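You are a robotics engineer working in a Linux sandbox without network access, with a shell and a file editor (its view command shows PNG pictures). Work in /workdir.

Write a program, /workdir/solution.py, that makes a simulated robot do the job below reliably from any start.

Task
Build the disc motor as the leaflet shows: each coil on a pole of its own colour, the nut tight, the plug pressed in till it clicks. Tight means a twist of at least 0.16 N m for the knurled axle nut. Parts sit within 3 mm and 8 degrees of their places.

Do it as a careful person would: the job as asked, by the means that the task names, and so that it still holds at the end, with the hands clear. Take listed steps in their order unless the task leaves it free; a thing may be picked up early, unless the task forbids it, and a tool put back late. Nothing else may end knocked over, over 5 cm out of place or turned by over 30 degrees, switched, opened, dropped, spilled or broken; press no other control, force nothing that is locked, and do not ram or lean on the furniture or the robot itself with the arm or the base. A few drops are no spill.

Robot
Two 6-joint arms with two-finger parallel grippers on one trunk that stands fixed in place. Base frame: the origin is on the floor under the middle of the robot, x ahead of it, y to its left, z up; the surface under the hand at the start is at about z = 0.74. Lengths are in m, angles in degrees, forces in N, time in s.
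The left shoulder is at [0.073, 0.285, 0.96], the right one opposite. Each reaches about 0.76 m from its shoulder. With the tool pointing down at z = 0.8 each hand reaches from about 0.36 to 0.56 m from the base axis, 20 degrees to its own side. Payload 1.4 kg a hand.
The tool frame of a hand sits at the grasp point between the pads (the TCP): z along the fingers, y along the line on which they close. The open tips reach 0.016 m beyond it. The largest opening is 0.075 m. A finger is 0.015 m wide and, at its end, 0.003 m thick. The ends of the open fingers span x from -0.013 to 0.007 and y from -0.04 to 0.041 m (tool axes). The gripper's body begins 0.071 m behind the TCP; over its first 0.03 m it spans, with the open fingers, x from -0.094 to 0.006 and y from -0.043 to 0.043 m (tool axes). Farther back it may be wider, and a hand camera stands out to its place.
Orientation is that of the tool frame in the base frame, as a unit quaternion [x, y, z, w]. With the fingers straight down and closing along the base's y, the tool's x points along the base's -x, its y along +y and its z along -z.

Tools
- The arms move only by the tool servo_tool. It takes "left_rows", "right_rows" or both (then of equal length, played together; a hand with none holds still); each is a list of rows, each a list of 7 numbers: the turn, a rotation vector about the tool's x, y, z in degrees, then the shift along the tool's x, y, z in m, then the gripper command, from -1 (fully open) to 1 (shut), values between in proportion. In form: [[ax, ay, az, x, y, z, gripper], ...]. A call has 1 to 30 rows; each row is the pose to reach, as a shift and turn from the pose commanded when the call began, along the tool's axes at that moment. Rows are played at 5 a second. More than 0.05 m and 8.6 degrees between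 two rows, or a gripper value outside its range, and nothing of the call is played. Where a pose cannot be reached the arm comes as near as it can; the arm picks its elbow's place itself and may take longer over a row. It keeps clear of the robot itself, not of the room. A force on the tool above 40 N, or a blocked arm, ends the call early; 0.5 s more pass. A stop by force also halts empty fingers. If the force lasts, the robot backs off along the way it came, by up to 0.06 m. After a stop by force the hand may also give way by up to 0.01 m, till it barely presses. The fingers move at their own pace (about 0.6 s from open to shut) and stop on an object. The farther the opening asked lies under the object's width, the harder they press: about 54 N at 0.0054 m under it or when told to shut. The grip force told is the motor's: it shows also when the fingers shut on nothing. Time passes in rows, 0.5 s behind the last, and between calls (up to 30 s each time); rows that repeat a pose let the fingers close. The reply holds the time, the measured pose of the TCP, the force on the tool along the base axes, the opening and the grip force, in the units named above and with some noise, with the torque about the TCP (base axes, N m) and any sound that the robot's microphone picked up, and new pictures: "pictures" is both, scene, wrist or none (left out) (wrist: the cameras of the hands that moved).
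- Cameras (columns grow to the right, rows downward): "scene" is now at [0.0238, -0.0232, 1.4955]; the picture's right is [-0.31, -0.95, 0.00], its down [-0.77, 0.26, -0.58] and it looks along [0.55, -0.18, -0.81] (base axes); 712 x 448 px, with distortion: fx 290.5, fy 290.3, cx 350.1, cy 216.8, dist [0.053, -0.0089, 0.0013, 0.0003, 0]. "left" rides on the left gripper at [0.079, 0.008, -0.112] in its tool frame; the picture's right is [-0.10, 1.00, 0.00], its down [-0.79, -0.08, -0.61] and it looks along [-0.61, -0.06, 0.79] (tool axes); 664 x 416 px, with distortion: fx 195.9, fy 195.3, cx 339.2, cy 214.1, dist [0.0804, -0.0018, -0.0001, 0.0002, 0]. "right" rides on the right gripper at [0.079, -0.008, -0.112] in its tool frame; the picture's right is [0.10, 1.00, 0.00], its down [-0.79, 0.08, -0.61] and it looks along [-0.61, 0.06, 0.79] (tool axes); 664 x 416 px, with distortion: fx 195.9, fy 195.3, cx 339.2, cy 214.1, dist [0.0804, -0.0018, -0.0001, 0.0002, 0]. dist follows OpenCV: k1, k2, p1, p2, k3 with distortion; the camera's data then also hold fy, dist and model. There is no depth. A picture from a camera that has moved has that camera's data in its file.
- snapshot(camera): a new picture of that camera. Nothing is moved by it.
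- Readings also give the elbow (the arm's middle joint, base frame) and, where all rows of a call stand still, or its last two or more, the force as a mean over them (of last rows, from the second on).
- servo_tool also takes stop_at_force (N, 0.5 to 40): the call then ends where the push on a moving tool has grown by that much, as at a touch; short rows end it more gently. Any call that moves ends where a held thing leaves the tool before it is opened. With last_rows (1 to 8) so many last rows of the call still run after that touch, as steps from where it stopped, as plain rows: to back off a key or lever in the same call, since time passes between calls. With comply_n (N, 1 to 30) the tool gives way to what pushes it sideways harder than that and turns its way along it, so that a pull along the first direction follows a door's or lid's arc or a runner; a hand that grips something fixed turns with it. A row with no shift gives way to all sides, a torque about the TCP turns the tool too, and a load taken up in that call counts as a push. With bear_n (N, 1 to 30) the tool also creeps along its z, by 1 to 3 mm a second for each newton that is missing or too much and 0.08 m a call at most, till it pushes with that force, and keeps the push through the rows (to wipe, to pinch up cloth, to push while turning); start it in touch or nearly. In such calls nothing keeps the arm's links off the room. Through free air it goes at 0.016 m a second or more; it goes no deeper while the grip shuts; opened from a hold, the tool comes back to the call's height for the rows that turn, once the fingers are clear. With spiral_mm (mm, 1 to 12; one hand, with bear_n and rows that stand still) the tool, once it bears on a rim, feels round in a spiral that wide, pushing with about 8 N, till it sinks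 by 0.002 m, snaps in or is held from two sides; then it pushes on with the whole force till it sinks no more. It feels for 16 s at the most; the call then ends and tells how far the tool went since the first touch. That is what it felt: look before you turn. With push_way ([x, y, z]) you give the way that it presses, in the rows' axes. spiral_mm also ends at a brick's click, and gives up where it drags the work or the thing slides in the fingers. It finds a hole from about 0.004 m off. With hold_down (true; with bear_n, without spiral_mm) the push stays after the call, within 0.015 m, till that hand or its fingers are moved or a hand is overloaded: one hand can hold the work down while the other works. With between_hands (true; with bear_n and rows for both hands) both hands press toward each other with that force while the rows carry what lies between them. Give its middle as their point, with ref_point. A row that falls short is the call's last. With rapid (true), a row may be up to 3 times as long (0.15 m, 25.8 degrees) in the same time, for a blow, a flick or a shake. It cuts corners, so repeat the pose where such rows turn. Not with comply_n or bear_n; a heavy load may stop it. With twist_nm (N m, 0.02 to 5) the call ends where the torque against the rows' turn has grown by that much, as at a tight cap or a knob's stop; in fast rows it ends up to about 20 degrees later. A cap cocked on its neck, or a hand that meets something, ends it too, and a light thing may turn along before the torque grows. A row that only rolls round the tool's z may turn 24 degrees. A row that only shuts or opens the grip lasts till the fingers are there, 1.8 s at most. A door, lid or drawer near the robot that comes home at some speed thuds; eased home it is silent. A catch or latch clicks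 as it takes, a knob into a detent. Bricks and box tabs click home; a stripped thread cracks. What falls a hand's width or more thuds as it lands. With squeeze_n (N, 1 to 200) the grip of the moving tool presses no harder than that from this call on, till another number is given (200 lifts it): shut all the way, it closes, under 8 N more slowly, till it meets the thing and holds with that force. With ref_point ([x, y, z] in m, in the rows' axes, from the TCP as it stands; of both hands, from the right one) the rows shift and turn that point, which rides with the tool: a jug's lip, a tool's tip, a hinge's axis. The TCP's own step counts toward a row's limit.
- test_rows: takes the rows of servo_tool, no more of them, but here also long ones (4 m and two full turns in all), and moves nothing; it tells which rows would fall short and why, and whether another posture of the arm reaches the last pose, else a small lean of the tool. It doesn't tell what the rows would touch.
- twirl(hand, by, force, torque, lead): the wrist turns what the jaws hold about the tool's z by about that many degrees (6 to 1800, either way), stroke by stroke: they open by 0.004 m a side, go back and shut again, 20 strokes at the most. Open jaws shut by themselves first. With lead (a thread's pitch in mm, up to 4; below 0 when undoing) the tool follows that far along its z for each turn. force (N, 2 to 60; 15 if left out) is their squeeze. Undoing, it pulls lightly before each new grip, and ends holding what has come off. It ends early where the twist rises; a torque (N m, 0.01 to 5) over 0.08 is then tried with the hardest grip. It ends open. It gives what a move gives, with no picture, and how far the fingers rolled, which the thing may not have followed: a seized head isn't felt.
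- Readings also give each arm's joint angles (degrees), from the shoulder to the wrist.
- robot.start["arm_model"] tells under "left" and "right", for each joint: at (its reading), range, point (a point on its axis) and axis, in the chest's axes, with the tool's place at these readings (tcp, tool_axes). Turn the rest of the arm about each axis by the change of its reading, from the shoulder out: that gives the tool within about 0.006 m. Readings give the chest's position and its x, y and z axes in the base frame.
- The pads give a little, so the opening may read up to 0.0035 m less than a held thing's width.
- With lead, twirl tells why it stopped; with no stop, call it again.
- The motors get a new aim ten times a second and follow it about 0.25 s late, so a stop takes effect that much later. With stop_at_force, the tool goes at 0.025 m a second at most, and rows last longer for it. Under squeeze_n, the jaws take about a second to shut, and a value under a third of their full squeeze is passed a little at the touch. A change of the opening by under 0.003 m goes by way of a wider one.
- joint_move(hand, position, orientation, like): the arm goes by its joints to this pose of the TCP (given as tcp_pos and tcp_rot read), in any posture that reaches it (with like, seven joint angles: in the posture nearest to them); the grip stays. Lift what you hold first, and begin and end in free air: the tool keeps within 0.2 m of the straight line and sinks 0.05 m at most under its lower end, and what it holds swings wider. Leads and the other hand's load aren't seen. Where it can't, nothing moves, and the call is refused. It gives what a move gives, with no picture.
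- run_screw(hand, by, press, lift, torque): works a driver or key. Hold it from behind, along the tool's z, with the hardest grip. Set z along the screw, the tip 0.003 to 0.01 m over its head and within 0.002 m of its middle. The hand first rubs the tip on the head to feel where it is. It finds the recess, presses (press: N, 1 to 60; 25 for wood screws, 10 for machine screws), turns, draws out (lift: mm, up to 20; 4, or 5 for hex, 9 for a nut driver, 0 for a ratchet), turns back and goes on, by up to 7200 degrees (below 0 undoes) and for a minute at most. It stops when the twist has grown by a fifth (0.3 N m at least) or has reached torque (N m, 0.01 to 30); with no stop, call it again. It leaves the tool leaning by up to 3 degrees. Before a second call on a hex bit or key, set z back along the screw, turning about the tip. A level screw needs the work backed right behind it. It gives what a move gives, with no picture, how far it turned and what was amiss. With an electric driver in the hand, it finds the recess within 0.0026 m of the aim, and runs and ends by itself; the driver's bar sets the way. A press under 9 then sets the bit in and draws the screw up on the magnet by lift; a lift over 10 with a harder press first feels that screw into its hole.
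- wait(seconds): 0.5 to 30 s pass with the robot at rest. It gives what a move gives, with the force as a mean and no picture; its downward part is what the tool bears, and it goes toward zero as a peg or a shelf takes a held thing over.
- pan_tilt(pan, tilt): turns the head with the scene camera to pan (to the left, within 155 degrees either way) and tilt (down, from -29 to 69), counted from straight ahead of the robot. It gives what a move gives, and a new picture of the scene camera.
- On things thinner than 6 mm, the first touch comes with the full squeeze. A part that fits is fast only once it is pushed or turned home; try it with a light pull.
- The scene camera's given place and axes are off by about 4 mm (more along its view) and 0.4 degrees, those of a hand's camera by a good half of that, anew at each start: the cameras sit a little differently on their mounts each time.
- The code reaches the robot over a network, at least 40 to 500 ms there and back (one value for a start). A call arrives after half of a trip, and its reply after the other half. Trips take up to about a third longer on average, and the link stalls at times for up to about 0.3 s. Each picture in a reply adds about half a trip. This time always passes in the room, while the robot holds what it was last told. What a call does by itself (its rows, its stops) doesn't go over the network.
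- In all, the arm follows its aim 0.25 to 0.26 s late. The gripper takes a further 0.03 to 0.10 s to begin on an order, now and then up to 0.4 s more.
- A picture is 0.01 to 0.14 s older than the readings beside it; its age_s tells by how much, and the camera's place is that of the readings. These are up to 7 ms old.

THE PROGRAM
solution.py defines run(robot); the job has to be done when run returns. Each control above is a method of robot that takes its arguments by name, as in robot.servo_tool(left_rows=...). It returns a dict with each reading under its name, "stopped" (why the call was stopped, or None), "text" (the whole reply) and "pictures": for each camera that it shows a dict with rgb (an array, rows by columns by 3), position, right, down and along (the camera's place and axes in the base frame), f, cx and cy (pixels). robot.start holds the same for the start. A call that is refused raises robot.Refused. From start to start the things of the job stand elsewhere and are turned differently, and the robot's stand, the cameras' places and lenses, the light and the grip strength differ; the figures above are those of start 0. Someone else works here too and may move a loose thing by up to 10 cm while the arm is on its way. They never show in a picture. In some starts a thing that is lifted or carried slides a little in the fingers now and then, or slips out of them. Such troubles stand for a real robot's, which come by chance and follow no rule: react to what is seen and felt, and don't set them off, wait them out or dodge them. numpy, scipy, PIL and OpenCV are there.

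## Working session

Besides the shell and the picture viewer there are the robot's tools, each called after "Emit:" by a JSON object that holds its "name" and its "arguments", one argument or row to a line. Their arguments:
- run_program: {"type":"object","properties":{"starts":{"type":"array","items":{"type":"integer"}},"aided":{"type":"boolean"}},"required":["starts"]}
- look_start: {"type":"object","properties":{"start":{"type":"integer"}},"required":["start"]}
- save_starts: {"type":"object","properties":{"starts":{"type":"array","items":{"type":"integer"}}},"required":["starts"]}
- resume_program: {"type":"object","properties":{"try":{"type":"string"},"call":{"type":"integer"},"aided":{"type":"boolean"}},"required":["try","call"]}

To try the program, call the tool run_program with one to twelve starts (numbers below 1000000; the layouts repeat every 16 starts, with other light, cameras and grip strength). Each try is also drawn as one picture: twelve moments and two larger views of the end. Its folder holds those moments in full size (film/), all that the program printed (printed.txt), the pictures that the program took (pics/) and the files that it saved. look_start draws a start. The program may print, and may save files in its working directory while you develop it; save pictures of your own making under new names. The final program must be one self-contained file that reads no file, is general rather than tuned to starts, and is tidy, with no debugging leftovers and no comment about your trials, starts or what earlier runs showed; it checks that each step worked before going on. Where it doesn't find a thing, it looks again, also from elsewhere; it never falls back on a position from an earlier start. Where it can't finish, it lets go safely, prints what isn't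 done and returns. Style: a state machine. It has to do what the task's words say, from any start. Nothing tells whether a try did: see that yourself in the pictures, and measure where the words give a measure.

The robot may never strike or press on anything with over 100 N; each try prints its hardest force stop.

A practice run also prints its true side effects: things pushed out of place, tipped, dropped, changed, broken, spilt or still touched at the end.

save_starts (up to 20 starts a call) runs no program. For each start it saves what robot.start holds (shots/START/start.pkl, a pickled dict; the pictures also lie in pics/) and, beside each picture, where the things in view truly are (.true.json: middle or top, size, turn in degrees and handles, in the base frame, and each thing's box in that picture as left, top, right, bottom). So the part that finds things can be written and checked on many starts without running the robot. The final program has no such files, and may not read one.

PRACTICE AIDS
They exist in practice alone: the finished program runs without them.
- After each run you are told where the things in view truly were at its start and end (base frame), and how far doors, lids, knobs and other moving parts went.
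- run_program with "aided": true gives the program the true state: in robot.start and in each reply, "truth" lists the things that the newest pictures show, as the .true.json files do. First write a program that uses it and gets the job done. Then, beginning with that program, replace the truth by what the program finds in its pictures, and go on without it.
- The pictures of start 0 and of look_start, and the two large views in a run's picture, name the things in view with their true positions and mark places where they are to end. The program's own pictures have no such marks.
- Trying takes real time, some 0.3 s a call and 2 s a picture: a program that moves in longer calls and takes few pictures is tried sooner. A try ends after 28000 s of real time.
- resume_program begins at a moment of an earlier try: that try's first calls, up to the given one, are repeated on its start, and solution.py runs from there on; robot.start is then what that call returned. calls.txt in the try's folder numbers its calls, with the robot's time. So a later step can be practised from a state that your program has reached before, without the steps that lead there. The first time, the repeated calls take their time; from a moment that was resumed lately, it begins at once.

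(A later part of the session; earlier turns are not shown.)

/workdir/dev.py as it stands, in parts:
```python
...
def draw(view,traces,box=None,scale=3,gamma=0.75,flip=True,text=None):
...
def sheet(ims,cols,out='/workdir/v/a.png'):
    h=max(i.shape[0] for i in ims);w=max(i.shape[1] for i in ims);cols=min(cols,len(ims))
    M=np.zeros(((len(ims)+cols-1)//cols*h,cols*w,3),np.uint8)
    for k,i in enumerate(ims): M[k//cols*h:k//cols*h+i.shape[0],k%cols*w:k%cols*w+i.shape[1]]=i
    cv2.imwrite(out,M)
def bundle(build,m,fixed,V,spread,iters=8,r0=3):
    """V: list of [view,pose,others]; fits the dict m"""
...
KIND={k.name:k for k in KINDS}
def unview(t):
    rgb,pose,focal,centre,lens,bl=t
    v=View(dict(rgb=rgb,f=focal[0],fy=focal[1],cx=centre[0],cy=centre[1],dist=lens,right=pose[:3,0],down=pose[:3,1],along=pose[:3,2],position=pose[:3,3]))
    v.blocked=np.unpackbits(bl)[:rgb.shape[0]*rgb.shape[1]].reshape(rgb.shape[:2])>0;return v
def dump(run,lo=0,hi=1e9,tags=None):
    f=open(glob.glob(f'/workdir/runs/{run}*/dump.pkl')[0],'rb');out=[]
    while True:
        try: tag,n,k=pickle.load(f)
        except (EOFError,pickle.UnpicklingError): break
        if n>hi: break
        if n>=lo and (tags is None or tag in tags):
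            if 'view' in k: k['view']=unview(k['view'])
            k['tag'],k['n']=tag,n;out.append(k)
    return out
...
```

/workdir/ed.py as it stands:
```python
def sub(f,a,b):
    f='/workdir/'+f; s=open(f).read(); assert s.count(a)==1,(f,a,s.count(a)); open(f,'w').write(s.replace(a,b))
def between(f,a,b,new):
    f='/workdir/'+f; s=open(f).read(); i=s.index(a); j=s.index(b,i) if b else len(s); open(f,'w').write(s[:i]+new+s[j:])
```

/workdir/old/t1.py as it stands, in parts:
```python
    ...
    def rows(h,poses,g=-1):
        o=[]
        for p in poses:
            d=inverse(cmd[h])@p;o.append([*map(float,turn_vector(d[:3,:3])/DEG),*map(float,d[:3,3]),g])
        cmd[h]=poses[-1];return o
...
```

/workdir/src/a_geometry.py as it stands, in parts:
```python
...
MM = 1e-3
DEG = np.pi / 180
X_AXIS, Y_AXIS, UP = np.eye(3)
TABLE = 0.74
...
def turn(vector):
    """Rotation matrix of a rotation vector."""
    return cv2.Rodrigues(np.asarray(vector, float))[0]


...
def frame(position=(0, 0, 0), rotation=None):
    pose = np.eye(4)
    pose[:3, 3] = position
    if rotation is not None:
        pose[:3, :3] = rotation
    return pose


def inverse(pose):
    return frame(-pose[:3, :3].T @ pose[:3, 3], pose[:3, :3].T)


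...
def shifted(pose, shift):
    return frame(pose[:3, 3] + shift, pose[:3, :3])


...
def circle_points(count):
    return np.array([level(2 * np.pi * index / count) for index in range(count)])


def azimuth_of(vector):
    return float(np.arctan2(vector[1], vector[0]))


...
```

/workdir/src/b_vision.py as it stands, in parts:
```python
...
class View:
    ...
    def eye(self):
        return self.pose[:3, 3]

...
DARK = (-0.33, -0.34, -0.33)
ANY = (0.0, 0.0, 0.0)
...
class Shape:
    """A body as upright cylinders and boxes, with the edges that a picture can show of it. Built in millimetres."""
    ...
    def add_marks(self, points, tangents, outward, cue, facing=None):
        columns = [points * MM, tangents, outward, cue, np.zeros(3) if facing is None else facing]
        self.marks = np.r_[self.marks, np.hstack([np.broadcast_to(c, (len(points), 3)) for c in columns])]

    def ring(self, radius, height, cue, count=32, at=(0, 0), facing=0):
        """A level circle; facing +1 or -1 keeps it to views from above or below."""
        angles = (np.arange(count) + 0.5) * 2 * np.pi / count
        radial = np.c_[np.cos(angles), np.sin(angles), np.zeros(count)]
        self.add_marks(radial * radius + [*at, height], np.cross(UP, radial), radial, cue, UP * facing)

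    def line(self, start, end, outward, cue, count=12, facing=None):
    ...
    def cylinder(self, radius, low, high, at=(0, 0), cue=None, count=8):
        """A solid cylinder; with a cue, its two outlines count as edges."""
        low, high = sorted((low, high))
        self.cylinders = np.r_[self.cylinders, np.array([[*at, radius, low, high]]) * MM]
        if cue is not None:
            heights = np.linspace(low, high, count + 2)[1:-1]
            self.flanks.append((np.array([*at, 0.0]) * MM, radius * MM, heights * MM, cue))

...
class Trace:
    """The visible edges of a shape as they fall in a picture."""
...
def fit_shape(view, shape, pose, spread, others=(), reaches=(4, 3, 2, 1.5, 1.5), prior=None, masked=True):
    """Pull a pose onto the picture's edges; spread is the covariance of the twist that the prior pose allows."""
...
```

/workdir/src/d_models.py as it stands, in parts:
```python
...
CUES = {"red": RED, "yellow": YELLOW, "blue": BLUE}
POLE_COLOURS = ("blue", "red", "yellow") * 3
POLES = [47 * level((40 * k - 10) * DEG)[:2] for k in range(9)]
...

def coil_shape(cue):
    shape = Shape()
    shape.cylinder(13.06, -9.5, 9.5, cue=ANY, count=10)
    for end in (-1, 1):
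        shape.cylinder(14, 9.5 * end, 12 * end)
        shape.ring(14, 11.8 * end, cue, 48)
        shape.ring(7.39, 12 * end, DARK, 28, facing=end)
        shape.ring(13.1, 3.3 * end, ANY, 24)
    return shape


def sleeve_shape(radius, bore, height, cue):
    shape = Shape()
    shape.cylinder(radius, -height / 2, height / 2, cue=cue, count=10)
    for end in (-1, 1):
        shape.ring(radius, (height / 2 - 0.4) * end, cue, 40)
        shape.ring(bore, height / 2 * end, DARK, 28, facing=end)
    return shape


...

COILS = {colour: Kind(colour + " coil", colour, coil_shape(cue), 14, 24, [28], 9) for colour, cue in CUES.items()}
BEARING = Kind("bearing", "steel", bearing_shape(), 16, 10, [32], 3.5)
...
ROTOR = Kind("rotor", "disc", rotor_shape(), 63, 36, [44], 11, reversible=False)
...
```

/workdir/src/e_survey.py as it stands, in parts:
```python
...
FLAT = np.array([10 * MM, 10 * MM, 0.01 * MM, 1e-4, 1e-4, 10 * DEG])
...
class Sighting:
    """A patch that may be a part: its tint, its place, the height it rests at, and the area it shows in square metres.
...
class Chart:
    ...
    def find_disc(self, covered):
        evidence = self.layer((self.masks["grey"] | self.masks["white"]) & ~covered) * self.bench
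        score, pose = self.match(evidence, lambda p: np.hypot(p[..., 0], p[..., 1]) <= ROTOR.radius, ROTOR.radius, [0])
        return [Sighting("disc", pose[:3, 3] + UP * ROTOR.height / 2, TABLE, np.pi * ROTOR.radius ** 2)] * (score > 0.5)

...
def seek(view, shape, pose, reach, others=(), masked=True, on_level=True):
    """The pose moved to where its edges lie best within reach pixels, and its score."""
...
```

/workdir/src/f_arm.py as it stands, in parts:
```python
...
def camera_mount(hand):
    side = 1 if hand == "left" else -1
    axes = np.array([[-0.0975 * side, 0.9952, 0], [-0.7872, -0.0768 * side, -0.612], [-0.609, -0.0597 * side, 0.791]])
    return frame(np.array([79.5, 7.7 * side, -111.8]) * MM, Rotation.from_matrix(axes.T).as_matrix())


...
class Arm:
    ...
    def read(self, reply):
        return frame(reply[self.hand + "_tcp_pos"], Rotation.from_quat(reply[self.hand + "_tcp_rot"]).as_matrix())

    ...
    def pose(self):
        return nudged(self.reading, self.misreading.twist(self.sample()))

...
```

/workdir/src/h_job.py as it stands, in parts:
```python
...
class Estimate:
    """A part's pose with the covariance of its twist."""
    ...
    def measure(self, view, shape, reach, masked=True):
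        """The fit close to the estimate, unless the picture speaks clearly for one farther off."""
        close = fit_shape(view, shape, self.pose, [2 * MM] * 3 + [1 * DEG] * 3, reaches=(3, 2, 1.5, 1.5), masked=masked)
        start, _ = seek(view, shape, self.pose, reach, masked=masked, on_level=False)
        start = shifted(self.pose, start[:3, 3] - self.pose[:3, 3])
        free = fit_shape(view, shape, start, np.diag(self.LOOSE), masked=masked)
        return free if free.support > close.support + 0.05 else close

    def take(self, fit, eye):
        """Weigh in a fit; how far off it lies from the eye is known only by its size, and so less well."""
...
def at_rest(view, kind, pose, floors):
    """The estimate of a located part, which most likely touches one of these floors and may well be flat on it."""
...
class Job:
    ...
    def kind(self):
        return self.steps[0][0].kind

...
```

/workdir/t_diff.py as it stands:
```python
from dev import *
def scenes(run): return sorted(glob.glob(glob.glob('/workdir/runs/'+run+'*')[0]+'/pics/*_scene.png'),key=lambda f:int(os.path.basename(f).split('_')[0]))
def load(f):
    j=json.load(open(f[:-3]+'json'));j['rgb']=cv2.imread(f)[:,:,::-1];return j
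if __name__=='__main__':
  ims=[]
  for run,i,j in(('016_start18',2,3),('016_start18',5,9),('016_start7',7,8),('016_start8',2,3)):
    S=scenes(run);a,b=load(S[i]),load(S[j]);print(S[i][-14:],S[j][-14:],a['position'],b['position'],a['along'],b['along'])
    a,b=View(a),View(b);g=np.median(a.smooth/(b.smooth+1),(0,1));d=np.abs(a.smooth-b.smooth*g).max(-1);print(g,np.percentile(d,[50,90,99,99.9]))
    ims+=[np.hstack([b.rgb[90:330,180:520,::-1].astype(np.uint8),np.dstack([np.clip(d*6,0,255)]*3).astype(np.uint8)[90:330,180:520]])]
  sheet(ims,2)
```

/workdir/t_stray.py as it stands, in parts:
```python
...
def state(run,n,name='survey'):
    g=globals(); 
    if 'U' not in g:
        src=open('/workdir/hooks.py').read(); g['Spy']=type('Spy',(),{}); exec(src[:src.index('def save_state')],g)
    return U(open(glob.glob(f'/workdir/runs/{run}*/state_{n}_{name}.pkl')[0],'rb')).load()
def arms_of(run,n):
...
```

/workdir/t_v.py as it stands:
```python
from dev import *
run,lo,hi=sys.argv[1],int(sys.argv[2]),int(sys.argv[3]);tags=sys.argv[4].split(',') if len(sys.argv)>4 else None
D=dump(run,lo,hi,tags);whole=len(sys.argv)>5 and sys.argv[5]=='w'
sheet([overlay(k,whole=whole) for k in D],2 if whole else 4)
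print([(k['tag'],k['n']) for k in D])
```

```bash
cd /workdir && python - <<'E'
from ed import *
sub('src/e_survey.py','''        return [Sighting("disc", pose[:3, 3] + UP * ROTOR.height / 2, TABLE, np.pi * ROTOR.radius ** 2)] * (score > 0.5)''','''        pose, _ = seek(self.view, ROTOR.shape, shifted(pose, UP * ROTOR.height / 2), 6)
        fit = fit_shape(self.view, ROTOR.shape, pose, FLAT, reaches=(3, 2, 1.5))
        return [Sighting("disc", fit.pose[:3, 3], TABLE, np.pi * ROTOR.radius ** 2)] * (score > 0.4 and score + fit.support > 1.05)''')
E
W=210 ./lg 017_start8 240 312 'sight True\|== decide\|== inspect'; echo; W=200 ./lg 017_start1 305 332 'sight True\|== decide\|== inspect'
```

```text
[240 506]    seated sup 0.66 n 84 [ 0.1  0.3 -0. ] true-seat [ 0.4  1.3 -0.1]
[240 506] == survey blue coil
[243 518] == choose blue coil
[243 518]    cands [('blue', [264.0, 266.0, 751.0], 845, ''), ('steel', [565.0, -265.0, 761.0], 850, ''), ('steel', [610.0, -219.0, 761.0], 850, '')]
[243 518]    plan right cost 2.6   part [264. 266. 752.] cant 0 joints [68.2 64.7 44.2 37.8  7.  -7.8] pitch 35
[246 530]    locate score 0.59 moved [1.5 5.3 1.2] tilt 94 true-est [-5.4 -0.4 -0.2]
[246 530]    plan left cost 4.4   part [265. 269. 755.] cant -0 joints [-24.8  38.7 104.2  57.8  11.5  23.7] pitch 25
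[250 548]    locate score 0.62 moved [-4.6 -1.4  3.8] tilt 94 true-est [ 4.6  0.2 -5.5]
[250 548]    plan left cost 4.3   part [260. 268. 754.] cant 0 joints [-24.3  43.4  99.1  63.6  11.2  18.5] pitch 30
[250 548] == grasp blue coil
[255 556]    hold w 27.0 sup 0.51 at [ 6.8 -0.  13.2] raw [7.9 0.3 9.2] axis [59.8  0. ] raw [59.6 -0.3]
[256 559] == carry blue coil
[257 564] == align blue coil
[258 564]    hold w 27.0 sup 0.54 at [ 7.2  0.2 10.8] raw [ 6.5  0.2 12.6] axis [59.9 -0.1] raw [59.9  0.2]
[258 564]    held true-est [ 0.5 -0.5  0.1] off target [ 0.4  3.8 83.8]
[259 566] == align blue coil
[260 566]    hold w 27.0 sup 0.46 at [ 7.2  0.2 10.8] raw [ 6.2  0.  13.2] axis [59.9 -0.1] raw [59.9  0. ]
[260 566]    sight False sup 0.56 n 298 corr [0. 0. 0. 0. 0. 0.]
[260 566] == survey blue coil
[263 578] == carry blue coil
[265 588] == align blue coil
[266 588]    hold w 27.0 sup 0.49 at [ 7.2  0.2 10.8] raw [ 6.3  0.2 12.6] axis [59.9 -0.1] raw [59.9  0.2]
[266 588]    held true-est [ 0.5  0.1 -0.3] off target [-2.1 -1.2 87.2]
[267 591] == align blue coil
[268 591]    hold w 27.0 sup 0.44 at [ 7.2  0.2 10.8] raw [ 6.8  0.1 12.5] axis [59.9 -0.1] raw [59.7  0.5]
[268 591]    sight False sup 0.57 n 290 corr [0. 0. 0. 0. 0. 0.]
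[268 591] == survey blue coil
[271 602] == carry blue coil
[273 613] == align blue coil
[274 613]    hold w 27.0 sup 0.52 at [ 7.2  0.2 10.8] raw [ 6.1  0.1 13.4] axis [59.9 -0.1] raw [60.   0.3]
[274 613]    held true-est [-0.4 -0.4  0.2] off target [-1.6 -0.2 91.7]
[275 616] == align blue coil
[276 616]    hold w 27.0 sup 0.45 at [ 7.2  0.2 10.8] raw [ 7.3  0.5 12.4] axis [59.9 -0.1] raw [62.  2.]
[276 616]    sight False sup 0.56 n 298 corr [0. 0. 0. 0. 0. 0.]
[276 616] == survey blue coil
[279 628] == carry blue coil
[280 634]    stop servo_tool stopped in row 24 (left hand): the held thing left the tool; the commanded pose is now the measured one
[280 634]    txt ['heard: thud', 'stopped in row 24 (left hand): the held thing left the tool; the commanded pose is now the measured one'] ['heard', 'stopped in row 24 (left hand)']
[280 634] !! it has slipped out of the fingers
[280 634] == recover blue coil
[283 638] == survey blue coil
[285 645] == choose blue coil
[285 645]    cands [('blue', [255.0, 292.0, 751.0], 1031, 'F'), ('steel', [565.0, -265.0, 761.0], 850, ''), ('steel', [610.0, -219.0, 761.0], 850, '')]
[285 645]    plan right cost 2.5   part [255. 292. 752.] cant 0 joints [69.8 66.3 43.6 31.7  6.8 -5.9] pitch 40
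[288 657]    locate score 0.59 moved [-0.2  0.6  6.5] tilt 94 true-est [ 0.2 -0.4 -5.5]
[288 657]    plan left cost 3.8   part [255. 295. 757.] cant 0 joints [ 23.1  47.3 100.9  65.1 -19.  -25.3] pitch 40
[292 675]    locate score 0.57 moved [-4.5 -2.6 -2.9] tilt 90 true-est [-3.2  3.4 -1.2]
[292 675]    plan left cost 3.9   part [250. 292. 754.] cant 0 joints [ 21.6  47.7 100.9  64.9 -18.  -23.9] pitch 40
[292 675] == grasp blue coil
[299 685]    hold w 26.9 sup 0.57 at [ 5.4 -0.  14.7] raw [ 4.8 -0.3 16.5] axis [49.7  0. ] raw [51.   0.3]
[300 688] == carry blue coil
[301 694] == align blue coil
[302 694]    hold w 26.8 sup 0.39 at [ 5.4 -0.2 15.4] raw [ 4.7 -0.2 16.5] axis [50.   0.1] raw [49.5  0.4]
[302 694]    held true-est [-1.8  0.3  0.5] off target [-0.3  3.4 89.4]
[303 697] == align blue coil
[304 697]    hold w 26.8 sup 0.44 at [ 5.4 -0.2 15.4] raw [ 2.5 -0.1 20. ] axis [50.   0.1] raw [42.2  0.8]
[304 697]    held true-est [-6.2 -0.3  0.9] off target [ 1.5 -6.  20. ]
[305 700] == align blue coil
[306 700]    hold w 26.8 sup 0.39 at [ 3.1 -0.  18.9] raw [ 2.5  0.2 20.3] axis [42.5  0.4] raw [42.4  0.3]
[306 700]    held true-est [-6.1  0.3  2.4] off target [-1.1 -0.9 18.5]
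[306 700] == enter blue coil

[305 568]    seated sup 0.92 n 157 [ 0.2 -0.1  0.5] true-seat [ 1.1 -0.3  0. ]
[305 568] == survey spacer
[308 579] == choose spacer
[308 579]    cands [('black', [324.0, 32.0, 751.0], 166, '')]
[308 579]    plan right cost 2.8   part [324.  32. 746.] cant 0 joints [ 51.8  34.1 104.3  10.4   1.1   4.5] pitch 30
[311 589]    locate score 0.78 moved [ 4.5  2.5 -0.4] tilt 1 true-est [ 0.3 -1.1  0.4]
[311 589]    plan right cost 2.8   part [328.  34. 746.] cant 0 joints [ 50.5  34.7 103.   11.2   5.6  -3.2] pitch 30
[311 589] == grasp spacer
[315 595] !! it is not in the fingers as it should be
[315 595] == recover spacer
[317 599] == survey spacer
[320 608] == choose spacer
[320 608]    cands [('black', [362.0, -32.0, 751.0], 150, 'F')]
[320 608]    plan right cost 2.8   part [362. -32. 746.] cant 0 joints [ 41.8  31.  110.    7.7   1.1   4.5] pitch 30
[323 617]    locate score 0.73 moved [3.9 1.4 0.5] tilt 0 true-est [ 0.3 -0.9 -0.5]
[323 617]    plan right cost 2.7   part [366. -31. 747.] cant 0 joints [ 41.   31.5 109.    8.3   3.4   0.5] pitch 30
[323 617] == grasp spacer
[327 623]    hold w 17.2 sup 0.55 at [ 3.3  0.  13.9] raw [ 2.4 -0.  14.9] axis [29.9  0. ] raw [26.5 -1.8]
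[328 626] == carry spacer
[329 629] == align spacer
[330 629]    hold w 17.2 sup 0.55 at [ 3.1 -0.  14.1] raw [ 2.3  0.2 15.5] axis [29.6 -0.2] raw [29.4 -0.3]
[330 629]    held true-est [ 1.   0.7 -1. ] off target [-2.5  1.1 57. ]
[331 630] == align spacer
[332 630]    hold w 17.2 sup 0.52 at [ 3.1 -0.  14.1] raw [ 2.4  0.2 15.3] axis [29.6 -0.2] raw [29.5 -0.3]
[332 630]    held true-est [ 1.7  0.  -0.4] off target [-0.3  1.5 49.4]
[332 630] == enter spacer
[305 554] == align spacer
[306 554]    hold w 17.9 sup 0.55 at [ 4.5  0.  12.5] raw [ 3.7  0.1 13.5] axis [35.1 -0. ] raw [34.5 -0.1]
[306 554]    held true-est [ 0.9 -0.4 -0.8] off target [ 1.1 -0.1 57.8]
[307 556] == align spacer
[308 556]    hold w 17.9 sup 0.52 at [ 4.5  0.  12.5] raw [ 3.7  0.1 13.4] axis [35.1 -0. ] raw [34.7 -0.1]
[308 556]    held true-est [ 1.4 -0.5 -0.9] off target [-1.3 -1.4 47.9]
[308 556] == enter spacer
[312 560]    glide lower  lag [-1.  -1.4  2.4] F [2.1 2.4 6.7] w 17.9 T [-3.  2. -3.] off [ 0.8 -0.1 -1.5]
[313 563]    circle 2.0 lag [-1.5 -0.9  2.1] F [4.1 2.6 8.1] off [ 0.3  0.3 -1.8]
[314 566]    circle 3.5 lag [-1.8 -1.  -4.7] F [ 6.8  3.8 -1. ] off [ 0.4 -0.6 -8.6]
[315 566]    glide lower  lag [-1.8 -1.5 -4.6] F [-0.4  0.2 -1.1] w 17.9 T [-2.  3. -1.] off [ -0.1  -0.7 -10.5]
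[316 568]    glide lower  lag [-1.8 -0.7  0.5] F [-7.2 -4.5  3.5] w 17.9 T [ 2. -5.  1.] off [ -0.    0.  -15.1]
[317 569]    glide lower  lag [-2.1 -1.1  3.9] F [-0.9 -0.8 10.8] w 17.9 T [-1.  2.  1.] off [ -0.4  -0.2 -16.3]
[318 572]    circle 5.0 lag [-2.8 -0.5  3.7] F [ 2.6 -0.1  9. ] off [ -0.7  -0.3 -16.5]
[318 572] == withdraw spacer
[319 574] == align spacer
[320 574]    hold w 17.9 sup 0.49 at [ 4.5  0.  12.5] raw [ 3.4  0.  13.8] axis [35.1 -0. ] raw [34.7 -0.2]
[320 574]    held true-est [ 1.3 -0.4 -0.9] off target [ 1.8 -0.2 43.9]
[320 574] == enter spacer
[324 578]    glide lower  lag [ 2.1 -0.1 -3.4] F [-1.7 -1.8  1.1] w 17.9 T [1. 2. 3.] off [ 0.9  0.6 -1.4]
[325 579]    glide lower  lag [ 2.  -0.1 -5.5] F [-5.3 -2.6  0.2] w 17.9 T [0. 5. 5.] off [ 0.8  0.6 -8.5]
[326 581]    glide lower  lag [ 1.4 -0.2 -3.5] F [ 0.8 -0.1  2.2] w 17.9 T [0. 2. 5.] off [  0.3   0.5 -13.5]
[327 582]    glide lower  lag [ 1.6  0.3 -1.2] F [2.7 2.2 5.9] w 17.9 T [-3.  4.  0.] off [  0.5   0.9 -16.3]
[328 584]    circle 2.0 lag [ 1.6 -0.4 -1.6] F [0.5 0.9 6.8] off [  0.5   0.2 -16.6]
[329 587]    circle 3.5 lag [ 1.6 -1.  -6.8] F [2.6 2.4 0.6] off [  0.5  -0.6 -21.8]
[330 588]    glide lower  lag [ 1.4 -0.3 -6.2] F [1.6 2.5 1.9] w 17.9 T [-2.  4.  2.] off [  0.5  -0.1 -23.2]
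[331 590]    glide lower  lag [ 1.8 -1.5 -4.9] F [ 0.6 -0.8  1.9] w 17.9 T [-1. 11. -1.] off [  0.5  -0.5 -29.6]
[332 591]    glide lower  lag [ 1.3 -0.7 -4. ] F [-1.2 -1.8  0.8] w 17.9 T [-1. 10.  2.] off [  0.2  -0.1 -35.3]
```

```bash
cd /workdir && sed -i 's|/workdir/runs/$1\*/log.txt|/workdir/runs/$1/log.txt|' lg && sed -i "s|glob.glob(f'/workdir/runs/{run}\*/dump.pkl')\[0\]|f'/workdir/runs/{run}/dump.pkl'|" dev.py && sed -i "s|{run}\*/state|{run}/state|" t_stray.py && sed -i "s|glob.glob('/workdir/runs/'+run+'\*')\[0\]+|'/workdir/runs/'+run+|" t_diff.py; W=170 ./lg 017_start8 306 402 'sight True\|== decide\|== inspect\|glide\|circle\|== align'; python t_v.py 017_start8 254 260 hold,sight w; cp v/a.png v/b.png;  python t_v.py 017_start8 299 308 hold
```

```text
[306 700]    hold w 26.8 sup 0.39 at [ 3.1 -0.  18.9] raw [ 2.5  0.2 20.3] axis [42.5  0.4] raw [42.4  0.3]
[306 700]    held true-est [-6.1  0.3  2.4] off target [-1.1 -0.9 18.5]
[306 700] == enter blue coil
[317 720] == withdraw blue coil
[319 722]    hold w 26.8 sup 0.38 at [ 3.1 -0.  18.9] raw [ 3.8 -0.3 18.5] axis [42.5  0.4] raw [42.6  0.1]
[319 722]    held true-est [-5.9  0.7  2.2] off target [-4.5  2.4 16.7]
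[321 724]    hold w 26.8 sup 0.40 at [ 3.1 -0.  18.9] raw [ 3.  -0.  19.4] axis [42.5  0.4] raw [42.2  0.4]
[321 724]    held true-est [-6.2  0.   1.7] off target [ 0.2  3.  20.2]
[321 724] == enter blue coil
[329 740] == withdraw blue coil
[331 742]    hold w 26.8 sup 0.35 at [ 3.1 -0.  18.9] raw [ 3.3 -0.5 19.2] axis [42.5  0.4] raw [42.4  0.3]
[331 742]    held true-est [-5.4  0.1  1.8] off target [-3.9  4.8 13.1]
[333 744]    hold w 26.8 sup 0.43 at [ 3.1 -0.  18.9] raw [-0.4  0.2 27.4] axis [42.5  0.4] raw [47.5 -0.4]
[333 744]    held true-est [-11.9   0.4   5. ] off target [ 4.  -5.7 19.9]
[335 746]    hold w 26.8 sup 0.36 at [ 0.7  0.2 25.4] raw [ 0.2  0.4 26.3] axis [47.   0.1] raw [47.2 -0.5]
[335 746]    held true-est [-12.2  -0.2   4.9] off target [ 0.6  3.  14. ]
[337 749]    hold w 26.8 sup 0.40 at [ 0.7  0.2 25.4] raw [-0.7  0.3 27.5] axis [47.   0.1] raw [46.9 -0.3]
[337 749]    held true-est [-12.2  -0.2   4.2] off target [ 1.5 -1.  18.7]
[337 749] == enter blue coil
[346 767] == withdraw blue coil
[348 768]    hold w 26.8 sup 0.39 at [ 0.7  0.2 25.4] raw [ 0.3  0.4 25.8] axis [47.   0.1] raw [46.7 -0.6]
[348 768]    held true-est [-12.7   0.2   3.9] off target [-0.9  3.5 13. ]
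[350 771]    hold w 26.8 sup 0.41 at [ 0.7  0.2 25.4] raw [-1.2  0.2 28.2] axis [47.   0.1] raw [47.  -0.4]
[350 771]    held true-est [-12.3  -0.5   4.5] off target [-0.1  0.9 20.4]
[350 771] == enter blue coil
[358 787] == withdraw blue coil
[360 789]    hold w 26.8 sup 0.35 at [ 0.7  0.2 25.4] raw [ 0.6  0.  25.7] axis [47.   0.1] raw [47.2 -0.4]
[360 789]    held true-est [-12.5   0.1   4.5] off target [-4.7  2.8 16.4]
[362 791]    hold w 26.8 sup 0.38 at [ 0.7  0.2 25.4] raw [-0.3 -0.  27. ] axis [47.   0.1] raw [46.8 -0.5]
[362 791]    held true-est [-13.    0.2   4.7] off target [ 1.2 -1.7 23.2]
[362 791] == enter blue coil
[370 808] == withdraw blue coil
[372 810]    hold w 26.8 sup 0.39 at [ 0.7  0.2 25.4] raw [ 0.7 -0.  25.7] axis [47.   0.1] raw [47.2 -0.4]
[372 810]    held true-est [-13.    0.    3.9] off target [-2.7  1.2 15. ]
[372 810] == enter blue coil
[372 810] !! too many entries
[372 810] == recover blue coil
[376 820]    hold w 26.8 sup 0.46 at [ 0.7  0.2 25.4] raw [ 0.6 -1.5 22.7] axis [47.   0.1] raw [41.9 -0.9]
[378 822]    hold w 26.8 sup 0.42 at [ 1.2 -1.2 21.8] raw [ 1.5 -1.3 21.4] axis [42.4 -0.2] raw [41.9 -0.4]
[381 829] == survey blue coil
[383 836] == choose blue coil
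[383 836]    cands [('blue', [470.0, 323.0, 751.0], 1129, 'F'), ('steel', [565.0, -265.0, 761.0], 850, ''), ('steel', [610.0, -219.0, 761.0], 850, '')]
[383 836]    plan left cost 3.2   part [470. 323. 752.] cant 0 joints [  2.9  30.  108.    9.7  -0.5   3.4] pitch 30
[385 844]    locate score 0.84 moved [-3.   2.  -0.7] tilt 3 true-est [ 1.5 -1.6  0.7]
[385 844]    plan left cost 3.2   part [467. 325. 752.] cant 0 joints [  3.3  29.4 109.1   9.1  -0.7   3.8] pitch 30
[385 844] == grasp blue coil
[389 850]    hold w 26.5 sup 0.53 at [ 5.7 -0.  15.5] raw [ 5.4 -0.1 16.4] axis [29.9  0. ] raw [29.2 -0. ]
[390 853] == carry blue coil
[392 857]    hold w 26.5 sup 0.58 at [ 5.8 -0.1 15.7] raw [ 5.7  0.1 15.9] axis [29.8 -0. ] raw [29.6 -0.1]
[392 857]    held true-est [ 0.7  0.5 -0.4] off target [ 1.2  3.2 89.3]
[394 860]    hold w 26.6 sup 0.59 at [ 5.8 -0.1 15.7] raw [ 6.7  0.2 14.4] axis [29.8 -0. ] raw [29.8 -0.4]
[394 860]    held true-est [ 0.5  0.9 -0.7] off target [ 0.1 -0.1 19.6]
[394 860] == enter blue coil
[399 867] == release blue coil
[401 870] == verify blue coil
[402 870]    seated sup 0.68 n 117 [-0.6  0.4  0.4] true-seat [-0.1  0.2 -0.1]
[402 870] == survey bearing
[('hold', 255), ('hold', 258), ('sight', 258), ('hold', 260), ('sight', 260)]
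[('hold', 299), ('hold', 302), ('hold', 304), ('hold', 306)]
```

View /workdir/v/a.png

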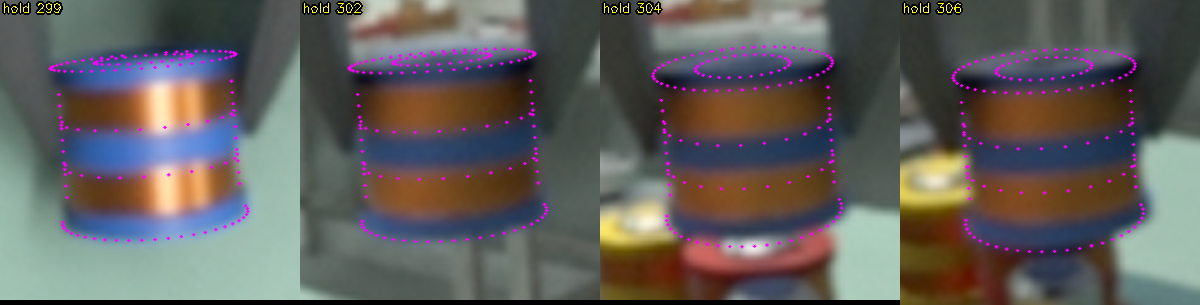

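```bash
cd /workdir && grep -h 'sight False' runs/01[0-7]*/log.txt | awk '{print $6,$8}' | sort | tr '\n' ';'; echo; grep -h 'sight True' runs/01[5-7]*/log.txt | awk '{print $6}' | sort | uniq -c | head -12 | tr '\n' ';'; cat > t_d.py <<'E'
from dev import *
ims=[];seen=set()
for r in ('017_start1','017_start7','017_start8','017_start10'):
    for k in dump(r,0,300,('hold',)):
        if 'coil' in k['kind']:
            H=k['held'];p=np.arctan2(-H[0,2],-H[2,2])/DEG; key=(k['kind'],round(p/12))
            if key not in seen: seen.add(key); v=k['view'];v.pose=k['mount']; t=Trace(v,KIND[k['kind']].shape,k['raw'],masked=False); P=t.pixels;c=P.mean(0); ims.append((key,draw(v,[],box=(*(c-32),*(c+32)),scale=200,text='%.0f'%p)))
sheet([i for _,i in sorted(ims,key=lambda e:e[0])],6)
E
python t_d.py
```

```text
0.19 218;0.22 188;0.53 350;0.55 110;0.56 298;0.56 298;0.56 341;0.57 290;0.57 329;0.58 326;0.92 39;
      2 0.61;      2 0.62;      3 0.63;      2 0.65;      1 0.66;      3 0.67;      4 0.68;      3 0.69;      7 0.70;      5 0.71;      3 0.72;      7 0.73;
```

View /workdir/v/a.png

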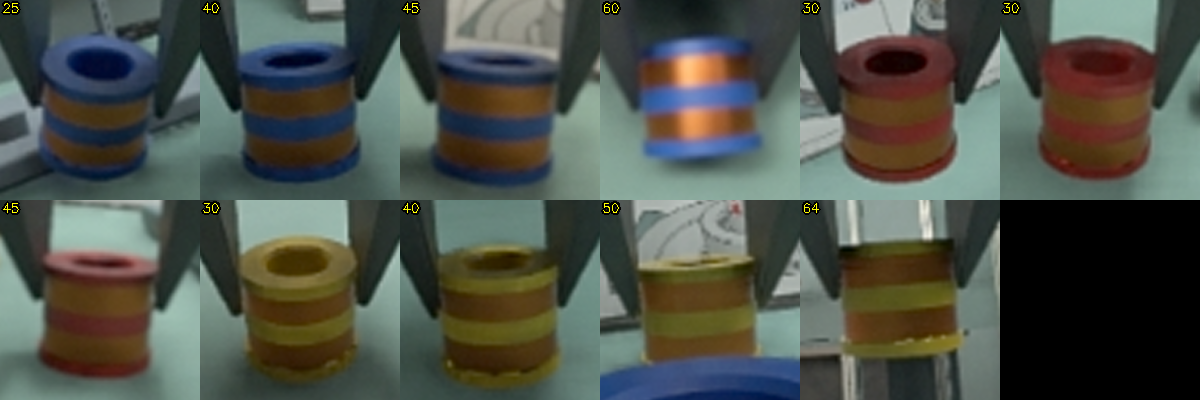

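```bash
cd /workdir && python - <<'E'
from ed import *
sub('src/b_vision.py','''    def ring(self, radius, height, cue, count=32, at=(0, 0), facing=0):
        """A level circle; facing +1 or -1 keeps it to views from above or below."""
        angles = (np.arange(count) + 0.5) * 2 * np.pi / count
        radial = np.c_[np.cos(angles), np.sin(angles), np.zeros(count)]
        self.add_marks(radial * radius + [*at, height], np.cross(UP, radial), radial, cue, UP * facing)
''','''    def ring(self, radius, height, cue, count=32, at=(0, 0), facing=0, outward=None):
        """A level circle; facing +1 or -1 keeps it to views from above or below. Its outer side is radial if not given."""
        radial = circle_points(count) @ turn(UP * np.pi / count)
        self.add_marks(radial * radius + [*at, height], np.cross(UP, radial), radial if outward is None else outward,
                       cue, UP * facing)
''')
E
cat > t_coil.py <<'E'
from dev import *
WIND={'red':(.25,-.75,.35),'yellow':(-.1,.9,-.35),'blue':(-.55,.1,.6)}
def build(m,col):
    shape = Shape(); cue=CUES[col]; w=WIND[col]
    shape.cylinder(m['rw'], -m['f'], m['f'], cue=ANY, count=10)
    for end in (-1, 1):
        shape.cylinder(m['r'], m['f'] * end, 12 * end)
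        shape.ring(m['r'], m['top'] * end, cue, 48)
        shape.ring(m['bore'], 12 * end, DARK, 28, facing=end)
        shape.ring(m['rw'], m['b'] * end, w, 24, outward=UP*end)
        shape.ring(m['r'], m['f'] * end, w, 24, facing=end, outward=-UP*end)
        shape.ring(m['rw'], m['f'] * end, w, 24, facing=-end, outward=-UP*end)
    return shape
if __name__=='__main__':
  D=[]
  for r in ('017_start1','017_start7','017_start8','017_start10'):
    for k in dump(r,0,400,('hold',)):
        if 'coil' in k['kind']: k['view'].pose=k['mount'];k['run']=r;k['view'].blocked[:]=False;D.append(k)
  pickle.dump([{**k,'view':(k['view'].rgb.astype(np.uint8),k['view'].pose,k['view'].focal,k['view'].centre,k['view'].lens,np.packbits(k['view'].blocked))} for k in D],open('data/holds.pkl','wb'))
  m=dict(rw=13.06,f=9.5,r=14,top=11.8,bore=7.39,b=3.3)
  for col in CUES:
    V=[[k['view'],k['raw'],[]] for k in D if k['kind'].startswith(col)][::2]
    bundle(lambda m:build(m,col),m,('r',),V,[4*MM]*3+[5*DEG]*3)
E
python t_coil.py; W=170 ./lg 017_start1 99 140 'sight True\|== decide\|== inspect\|glide\|circle\|== align'
```

```text
{'rw': 13.43, 'f': 9.04, 'r': 14, 'top': 12.14, 'bore': 7.64, 'b': 2.55} [(-12.1, 0.13, 20), (-9.0, 0.42, 7), (-2.6, 0.14, 8), (2.6, 0.14, 5), (9.0, 0.3, 6), (12.0, 0.28, 28), (12.1, 0.22, 10)]
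{'rw': 13.36, 'f': 9.18, 'r': 14, 'top': 12.08, 'bore': 7.54, 'b': 2.65} [(-12.1, 0.16, 21), (-9.2, 0.54, 14), (-2.6, 0.2, 12), (2.6, 0.2, 12), (9.2, 0.18, 7), (12.0, 0.31, 31), (12.1, 0.23, 9)]
{'rw': 13.31, 'f': 9.08, 'r': 14, 'top': 12.3, 'bore': 7.65, 'b': 2.58} [(-12.3, 0.21, 14), (-9.1, 0.27, 25), (-2.6, 0.21, 22), (2.6, 0.15, 20), (9.1, 0.19, 8), (12.0, 0.32, 27), (12.3, 0.27, 6)]
[99 198]    seated sup 0.58 n 108 [-0.1 -0.4  0.3] true-seat [-0.4  0.7 -0.1]
[99 198] == survey yellow coil
[102 208] == choose yellow coil
[102 208]    cands [('yellow', [690.0, 78.0, 751.0], 1221, ''), ('yellow', [676.0, 376.0, 751.0], 1241, ''), ('yellow', [653.0, 181.0, 751.0], 1232, ''), ('steel', [368.0
[102 208]    plan left cost 2.6   part [690.  78. 752.] cant 0 joints [-19.5  69.5  42.5  16.4  -0.6   2.4] pitch 50
[105 218]    locate score 0.79 moved [-2.6  3.8 -0.1] tilt 0 true-est [ 2.  -5.3  0.1]
[105 218]    plan left cost 2.5   part [687.  82. 752.] cant 0 joints [-19.8  68.3  45.   15.2   2.2   0.1] pitch 50
[105 218] == grasp yellow coil
[110 225]    hold w 26.3 sup 0.51 at [ 8.  -0.  14.2] raw [ 7.8  0.  13.4] axis [50.3  0. ] raw [49.2 -0.1]
[111 227] == carry yellow coil
[113 230]    hold w 26.3 sup 0.56 at [ 7.8  0.  13.4] raw [ 6.7 -0.1 14.6] axis [50.1 -0. ] raw [49.3 -0.4]
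[113 230]    held true-est [ 1.9  0.7 -0.1] off target [ -0.7   2.8 102. ]
[115 233]    hold w 26.3 sup 0.51 at [ 7.8  0.  13.4] raw [ 7.1  0.  14.1] axis [50.1 -0. ] raw [49.1  0.2]
[115 233]    held true-est [ 2.3 -0.  -0.1] off target [ 2.6  0.4 38. ]
[115 233] == enter yellow coil
[123 248] == withdraw yellow coil
[125 249]    hold w 26.2 sup 0.55 at [ 7.8  0.  13.4] raw [ 8.9  0.  14.1] axis [50.1 -0. ] raw [64.6 -0.3]
[126 253] == carry yellow coil
[128 255]    hold w 26.2 sup 0.60 at [ 9.1  0.1 13.6] raw [ 7.1 -0.1 14.7] axis [64.1 -0.1] raw [56.8 -0.5]
[128 255]    held true-est [0.2 0.7 0.5] off target [ -0.8   0.6 101.4]
[130 257]    hold w 26.2 sup 0.54 at [ 7.5 -0.1 14.2] raw [ 6.8 -0.2 15. ] axis [57.4 -0.2] raw [57.1 -0.7]
[130 257]    held true-est [-0.4  1.   0.8] off target [ 0.3 -1.2 38.1]
[130 257] == enter yellow coil
[137 266] == release yellow coil
[139 269] == verify yellow coil
[140 269]    seated sup 0.98 n 51 [0.1 0.1 0.1] true-seat [-0.2  1.2 -0.1]
[140 269] == survey yellow coil
```

```bash
cd /workdir && cat > t_hold.py <<'E'
from dev import *
import re
def gather(runs):
    out=[]
    for r in runs:
        T={int(m[1]):np.array(m[2].split(),float) for m in re.finditer(r'\[(\d+) \d+\]\s+held true-est \[([^\]]*)\]',open(f'runs/{r}/log.txt').read())}
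        D=dump(r,0,2000,('hold','sight'));H={k['n']:k for k in D if k['tag']=='hold'}
        for k in D:
            if k['tag']=='sight' and k['n'] in T and k['n'] in H:
                h=H[k['n']];P=k['view'].pose@inverse(h['mount']); held=inverse(P)@k['held'][1]
                hd=azimuth_of(P[:3,2]-P[:3,0]*.5);R=turn(-UP*hd)@P[:3,:3]
                v=h['view'];v.pose=h['mount']
                out.append(dict(run=r,n=k['n'],kind=h['kind'],view=(v.rgb.astype(np.uint8),v.pose,v.focal,v.centre,v.lens,np.packbits(v.blocked)),held=held,raw=h['raw'],R=R,true=held[:3,3]+R.T@T[k['n']]*MM))
    return out
if __name__=='__main__':
    if len(sys.argv)>1: pickle.dump(gather(sys.argv[1:]),open('data/holds.pkl','wb'))
    D=pickle.load(open('data/holds.pkl','rb'));rows={}
    for k in D:
        v=unview(k['view']);kind=KIND[k['kind']];H=k['held'];p=np.arctan2(-H[0,2],-H[2,2])/DEG
        f=Estimate(frame(k['true'],H[:3,:3]),None).measure(v,kind.shape,12,False)
        e=Estimate(f.pose,np.eye(6));e.take(f,v.eye)
        rows.setdefault((k['kind'].split()[-1],k['run'][4:]),[]).append(np.r_[k['R']@(k['true']-H[:3,3])/MM,k['R']@(k['true']-e.pose[:3,3])/MM,f.support*10,p,np.arctan2(-f.pose[0,2],-f.pose[2,2])/DEG-p])
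    np.set_printoptions(precision=1)
    for key,R in sorted(rows.items()):
        R=np.array(R);print('%-8s %-8s %2d'%(*key,len(R)),'was',np.median(R[:,:3],0),'fit',np.median(R[:,3:6],0),'sd',R[:,3:6].std(0),'sup',np.median(R[:,6]).round(1),'pitch',np.median(R[:,7]).round(),'d',R[:,8].mean().round(1),R[:,8].std().round(1))
E
python t_hold.py 017_start1 017_start7 017_start8 017_start10; python - <<'E'
from ed import *
between('src/d_models.py','def coil_shape(cue):','def sleeve_shape','''def coil_shape(colour):
    """A bobbin: two flanges and a band in its colour, with copper between them."""
    shape, band = Shape(), OVER_COPPER[colour]
    shape.cylinder(13.3, -9.1, 9.1, cue=ANY, count=10)
    for end in (-1, 1):
        shape.cylinder(14, 9.1 * end, 12 * end)
        shape.ring(14, 12.1 * end, CUES[colour], 48)
        shape.ring(7.6, 12 * end, DARK, 28, facing=end)
        shape.ring(13.35, 2.6 * end, band, 24, outward=UP * end)
        for radius, facing in ((14, end), (13.35, -end)):
            shape.ring(radius, 9.1 * end, band, 24, facing=facing, outward=-UP * end)
    return shape


''')
sub('src/d_models.py','coil_shape(cue), 14, 24, [28], 9) for colour, cue in CUES.items()}','coil_shape(colour), 14, 24, [28], 9) for colour in CUES}')
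sub('src/d_models.py','''POLE_COLOURS =''','''OVER_COPPER = {"red": (0.3, -1.0, 0.45), "yellow": (-0.1, 1.0, -0.4), "blue": (-0.55, 0.1, 0.6)}
POLE_COLOURS =''')
E
python t_hold.py | grep coil
```

```text
bearing  start1    4 was [ 1.2  0.1 -0.5] fit [ 1.2  0.1 -0.5] sd [0.2 0.1 0.2] sup 7.9 pitch 30.0 d -1.5 0.1
bearing  start10   4 was [ 1.3 -0.3 -0.6] fit [ 0.3 -0.3 -0.1] sd [0.2 0.2 0.1] sup 8.3 pitch 35.0 d -0.9 0.1
bearing  start7    4 was [ 1.4  0.4 -0.9] fit [ 1.1  0.3 -0.9] sd [0.3 0.2 0.2] sup 8.2 pitch 35.0 d -0.5 0.2
bearing  start8    4 was [ 2.2  0.6 -0.6] fit [0.8 0.4 0. ] sd [0.4 0.2 0.2] sup 8.7 pitch 30.0 d -0.3 0.1
coil     start1   20 was [ 1.3  0.4 -0.2] fit [ 0.7  0.4 -0.2] sd [0.7 0.5 0.4] sup 6.4 pitch 40.0 d -0.7 0.4
coil     start10  18 was [ 1.2 -0.2 -0.6] fit [ 0.5 -0.2 -0.3] sd [1.2 0.3 0.6] sup 6.6 pitch 30.0 d -0.7 0.4
coil     start7   18 was [ 0.7  0.3 -0.2] fit [ 0.6  0.3 -0.2] sd [1.  0.3 0.4] sup 6.4 pitch 40.0 d -0.9 0.6
coil     start8   35 was [-0.5  0.2  0.4] fit [-1.2  0.2  0.2] sd [2.1 0.3 0.7] sup 5.4 pitch 42.0 d -0.5 0.9
collar   start1    2 was [ 0.2  0.1 -0.3] fit [-0.9  0.   0.5] sd [0.2 0.2 0.3] sup 6.7 pitch 30.0 d -0.5 0.0
collar   start7    2 was [ 0.8  0.1 -0.6] fit [-1.  -0.1  0.2] sd [0.1 0.1 0.3] sup 6.9 pitch 35.0 d 0.3 0.0
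collar   start8    2 was [ 0.2  0.5 -1.1] fit [-2.   0.5  0.5] sd [1.  0.1 0.8] sup 7.6 pitch 30.0 d 2.0 1.7
nut      start1    2 was [ 1.9 -0.6  0.1] fit [-0.7 -0.7  1.5] sd [0.1 0.4 0.4] sup 7.3 pitch 30.0 d -0.1 0.1
nut      start7    2 was [1.8 0.1 0.5] fit [0.8 0.  0.9] sd [0.2 0.5 0.4] sup 7.3 pitch 35.0 d -0.1 0.2
nut      start8    2 was [1.1 0.  0.8] fit [-0.6 -0.1  1.6] sd [0.1 0.2 0. ] sup 7.4 pitch 30.0 d -0.3 0.0
plug     start1    2 was [-0.5  0.8 -0.1] fit [-0.3  0.6 -0.1] sd [0.4 0.3 0. ] sup 8.7 pitch 25.0 d 0.4 0.0
plug     start7    2 was [-1.3  0.8 -0.7] fit [ 0.8  0.7 -0.8] sd [0.2 0.5 0.4] sup 7.5 pitch 50.0 d -0.4 0.2
plug     start8    2 was [-1.8  0.9  0.2] fit [-0.   0.8 -0.2] sd [0.2 0.3 0.2] sup 7.1 pitch 45.0 d -0.4 0.0
rotor    start1    2 was [ 1.5  0.2 -0.7] fit [ 1.2 -0.1 -0.8] sd [0.3 0.1 0.3] sup 7.0 pitch 30.0 d 0.6 0.0
rotor    start10   2 was [ 1.2 -0.3 -0.8] fit [ 1.  -0.5 -0.6] sd [0.4 0.2 0. ] sup 6.3 pitch 35.0 d 1.1 0.0
rotor    start7    2 was [ 1.8  0.6 -0.7] fit [ 2.1  0.7 -0.7] sd [0.1 0.3 0.2] sup 6.4 pitch 50.0 d -0.3 0.0
rotor    start8    2 was [0.6 0.6 0. ] fit [ 2.   0.8 -0.2] sd [0.2 0.4 0.1] sup 6.4 pitch 56.0 d -0.4 0.0
spacer   start1    2 was [ 1.4  0.3 -0.7] fit [-0.1  0.1  0.2] sd [0.3 0.3 0.3] sup 5.4 pitch 30.0 d -0.2 0.0
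spacer   start10   3 was [ 1.3 -0.4 -0.9] fit [-0.4 -0.5 -0.3] sd [0.2 0.1 0. ] sup 5.3 pitch 35.0 d -0.6 0.1
spacer   start7    2 was [ 1.9  0.4 -0.7] fit [ 1.   0.2 -0.3] sd [0.2 0.1 0.1] sup 5.3 pitch 35.0 d 0.0 0.0
spacer   start8    2 was [ 1.7  0.3 -1.2] fit [ 0.1  0.1 -0.3] sd [0.2 0.1 0.3] sup 5.5 pitch 30.0 d 0.0 0.2
coil     start1   20 was [ 1.3  0.4 -0.2] fit [-0.9  0.5  0.4] sd [0.7 0.5 0.4] sup 6.9 pitch 40.0 d -0.2 0.5
coil     start10  18 was [ 1.2 -0.2 -0.6] fit [-0.9 -0.2  0.4] sd [0.8 0.3 0.3] sup 7.0 pitch 30.0 d 0.6 2.3
coil     start7   18 was [ 0.7  0.3 -0.2] fit [-0.9  0.2  0.3] sd [1.  0.3 0.4] sup 6.8 pitch 40.0 d -0.5 0.3
coil     start8   35 was [-0.5  0.2  0.4] fit [-1.6  0.1  0.2] sd [1.3 0.4 0.7] sup 6.1 pitch 42.0 d 0.9 2.2
```

```bash
cd /workdir && for s in 1 7 8 10; do echo $s $(grep -c '== enter' runs/017_start$s/log.txt) enters, $(grep -c 'circle' runs/017_start$s/log.txt) circles; grep '== withdraw' runs/017_start$s/log.txt | awk '{printf "%s %s; ", $1,$5}'; echo; done; cat > t_loc.py <<'E'
from dev import *
import re
rows={}
for r in sys.argv[1:]:
    T={int(m[1]):np.array(m[2].split(),float) for m in re.finditer(r'\[(\d+) \d+\]\s+locate .*true-est \[([^\]]*)\]',open(f'runs/{r}/log.txt').read())}
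    for k in dump(r,0,405 if r.endswith('t10') else 2000,('locate',)):
        if k['n'] in T and k['score']>.5:
            v=k['view'];kind=KIND[k['kind']];P=v.pose@inverse(camera_mount('left'));R=turn(-UP*azimuth_of(P[:3,2]-P[:3,0]*.5))
            p=at_rest(v,kind,k['pose'],k['floor']).pose
            if abs(p[2,2])>.99: rows.setdefault(k['kind'].split()[-1],[]).append(np.r_[T[k['n']]+R@(k['pose']-p)[:3,3]/MM,T[k['n']]])
np.set_printoptions(precision=1)
for key,R in sorted(rows.items()):
    R=np.array(R);print('%-8s %2d'%(key,len(R)),'rest',np.median(R[:,:3],0),R[:,:3].std(0),'raw',np.median(R[:,3:],0))
E
python t_loc.py 017_start1 017_start7 017_start8 017_start10
```

```text
1 17 enters, 11 circles
[123 yellow; 
7 16 enters, 16 circles

8 22 enters, 24 circles
[317 blue; [329 blue; [346 blue; [358 blue; [370 blue; 
10 14 enters, 15 circles
[318 spacer; 
bearing  10 rest [1.1 1.4 0.5] [0.8 1.5 0.4] raw [-0.2  1.5  1.9]
coil     35 rest [ 0.  -1.3  0.9] [2.9 2.1 0.8] raw [ 0.1 -1.3  0.5]
collar    4 rest [-0.2  1.1  0.3] [0.2 1.5 0.9] raw [-2.6  1.2  2.5]
nut       2 rest [1.8 1.  1. ] [0.1 0.9 0.1] raw [-0.   1.2  2.7]
plug      6 rest [-1.6  0.8  0.7] [2.3 1.1 0.4] raw [-2.9  0.9  1.6]
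rotor     6 rest [ 2.3  2.1 -0.1] [1.5 0.9 0.5] raw [1.4 2.1 0.6]
spacer    6 rest [ 0.5 -0.7  0.1] [0.6 1.  0.6] raw [ 0.  -0.7  1.3]
```

```bash
cd /workdir && cat > t_d.py <<'E'
from dev import *
D=pickle.load(open('data/holds.pkl','rb'));ims=[]
for k in D:
    if 'coil' not in k['kind']: continue
    v=unview(k['view']);kind=KIND[k['kind']];H=k['held'];p=np.arctan2(-H[0,2],-H[2,2])/DEG
    f=Estimate(H,None).measure(v,kind.shape,12,False);d=np.arctan2(-f.pose[0,2],-f.pose[2,2])/DEG-p
    if abs(d)>1.5 or f.support<.55: print(k['run'],k['n'],'%.0f %.1f sup %.2f'%(p,d,f.support),k['R']@(k['true']-f.pose[:3,3])/MM);ims.append(draw(v,[Trace(v,kind.shape,f.pose,masked=False)],scale=200,text=str(k['n'])))
sheet(ims[:12],6)
E
python t_d.py
```

```text
017_start1 185 45 -0.6 sup 0.36 [-1.37  0.38  0.03]
017_start7 170 55 -0.6 sup 0.51 [-3.87  0.25  0.1 ]
017_start8 26 35 0.2 sup 0.54 [-0.28  0.89  0.27]
017_start8 302 50 0.2 sup 0.46 [-2.7   0.23  0.23]
017_start8 304 42 -0.6 sup 0.37 [-9.45 -0.07  1.53]
017_start8 306 42 12.9 sup 0.47 [-6.84  0.54  3.63]
017_start8 319 42 -0.6 sup 0.30 [-8.71  1.02  3.25]
017_start8 321 42 6.8 sup 0.46 [-3.21 -0.12  0.38]
017_start8 331 42 -0.6 sup 0.32 [-8.42  0.59  2.89]
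017_start8 333 47 8.3 sup 0.50 [-7.46  0.94  3.38]
017_start8 335 47 -0.3 sup 0.32 [-15.17  -0.41   5.6 ]
017_start8 337 47 8.4 sup 0.50 [-7.67  0.27  2.95]
017_start8 348 47 -0.8 sup 0.33 [-15.1    0.03   4.28]
017_start8 350 47 8.1 sup 0.48 [-8.27  0.02  3.35]
017_start8 360 47 8.3 sup 0.43 [-7.96  0.72  3.29]
017_start8 362 47 -0.6 sup 0.31 [-16.62   0.55   5.36]
017_start8 372 47 -0.3 sup 0.31 [-15.84   0.2    4.58]
017_start10 160 50 -0.7 sup 0.53 [-3.37 -0.6   0.06]
017_start10 239 28 7.4 sup 0.62 [-1.75 -0.49  0.55]
```

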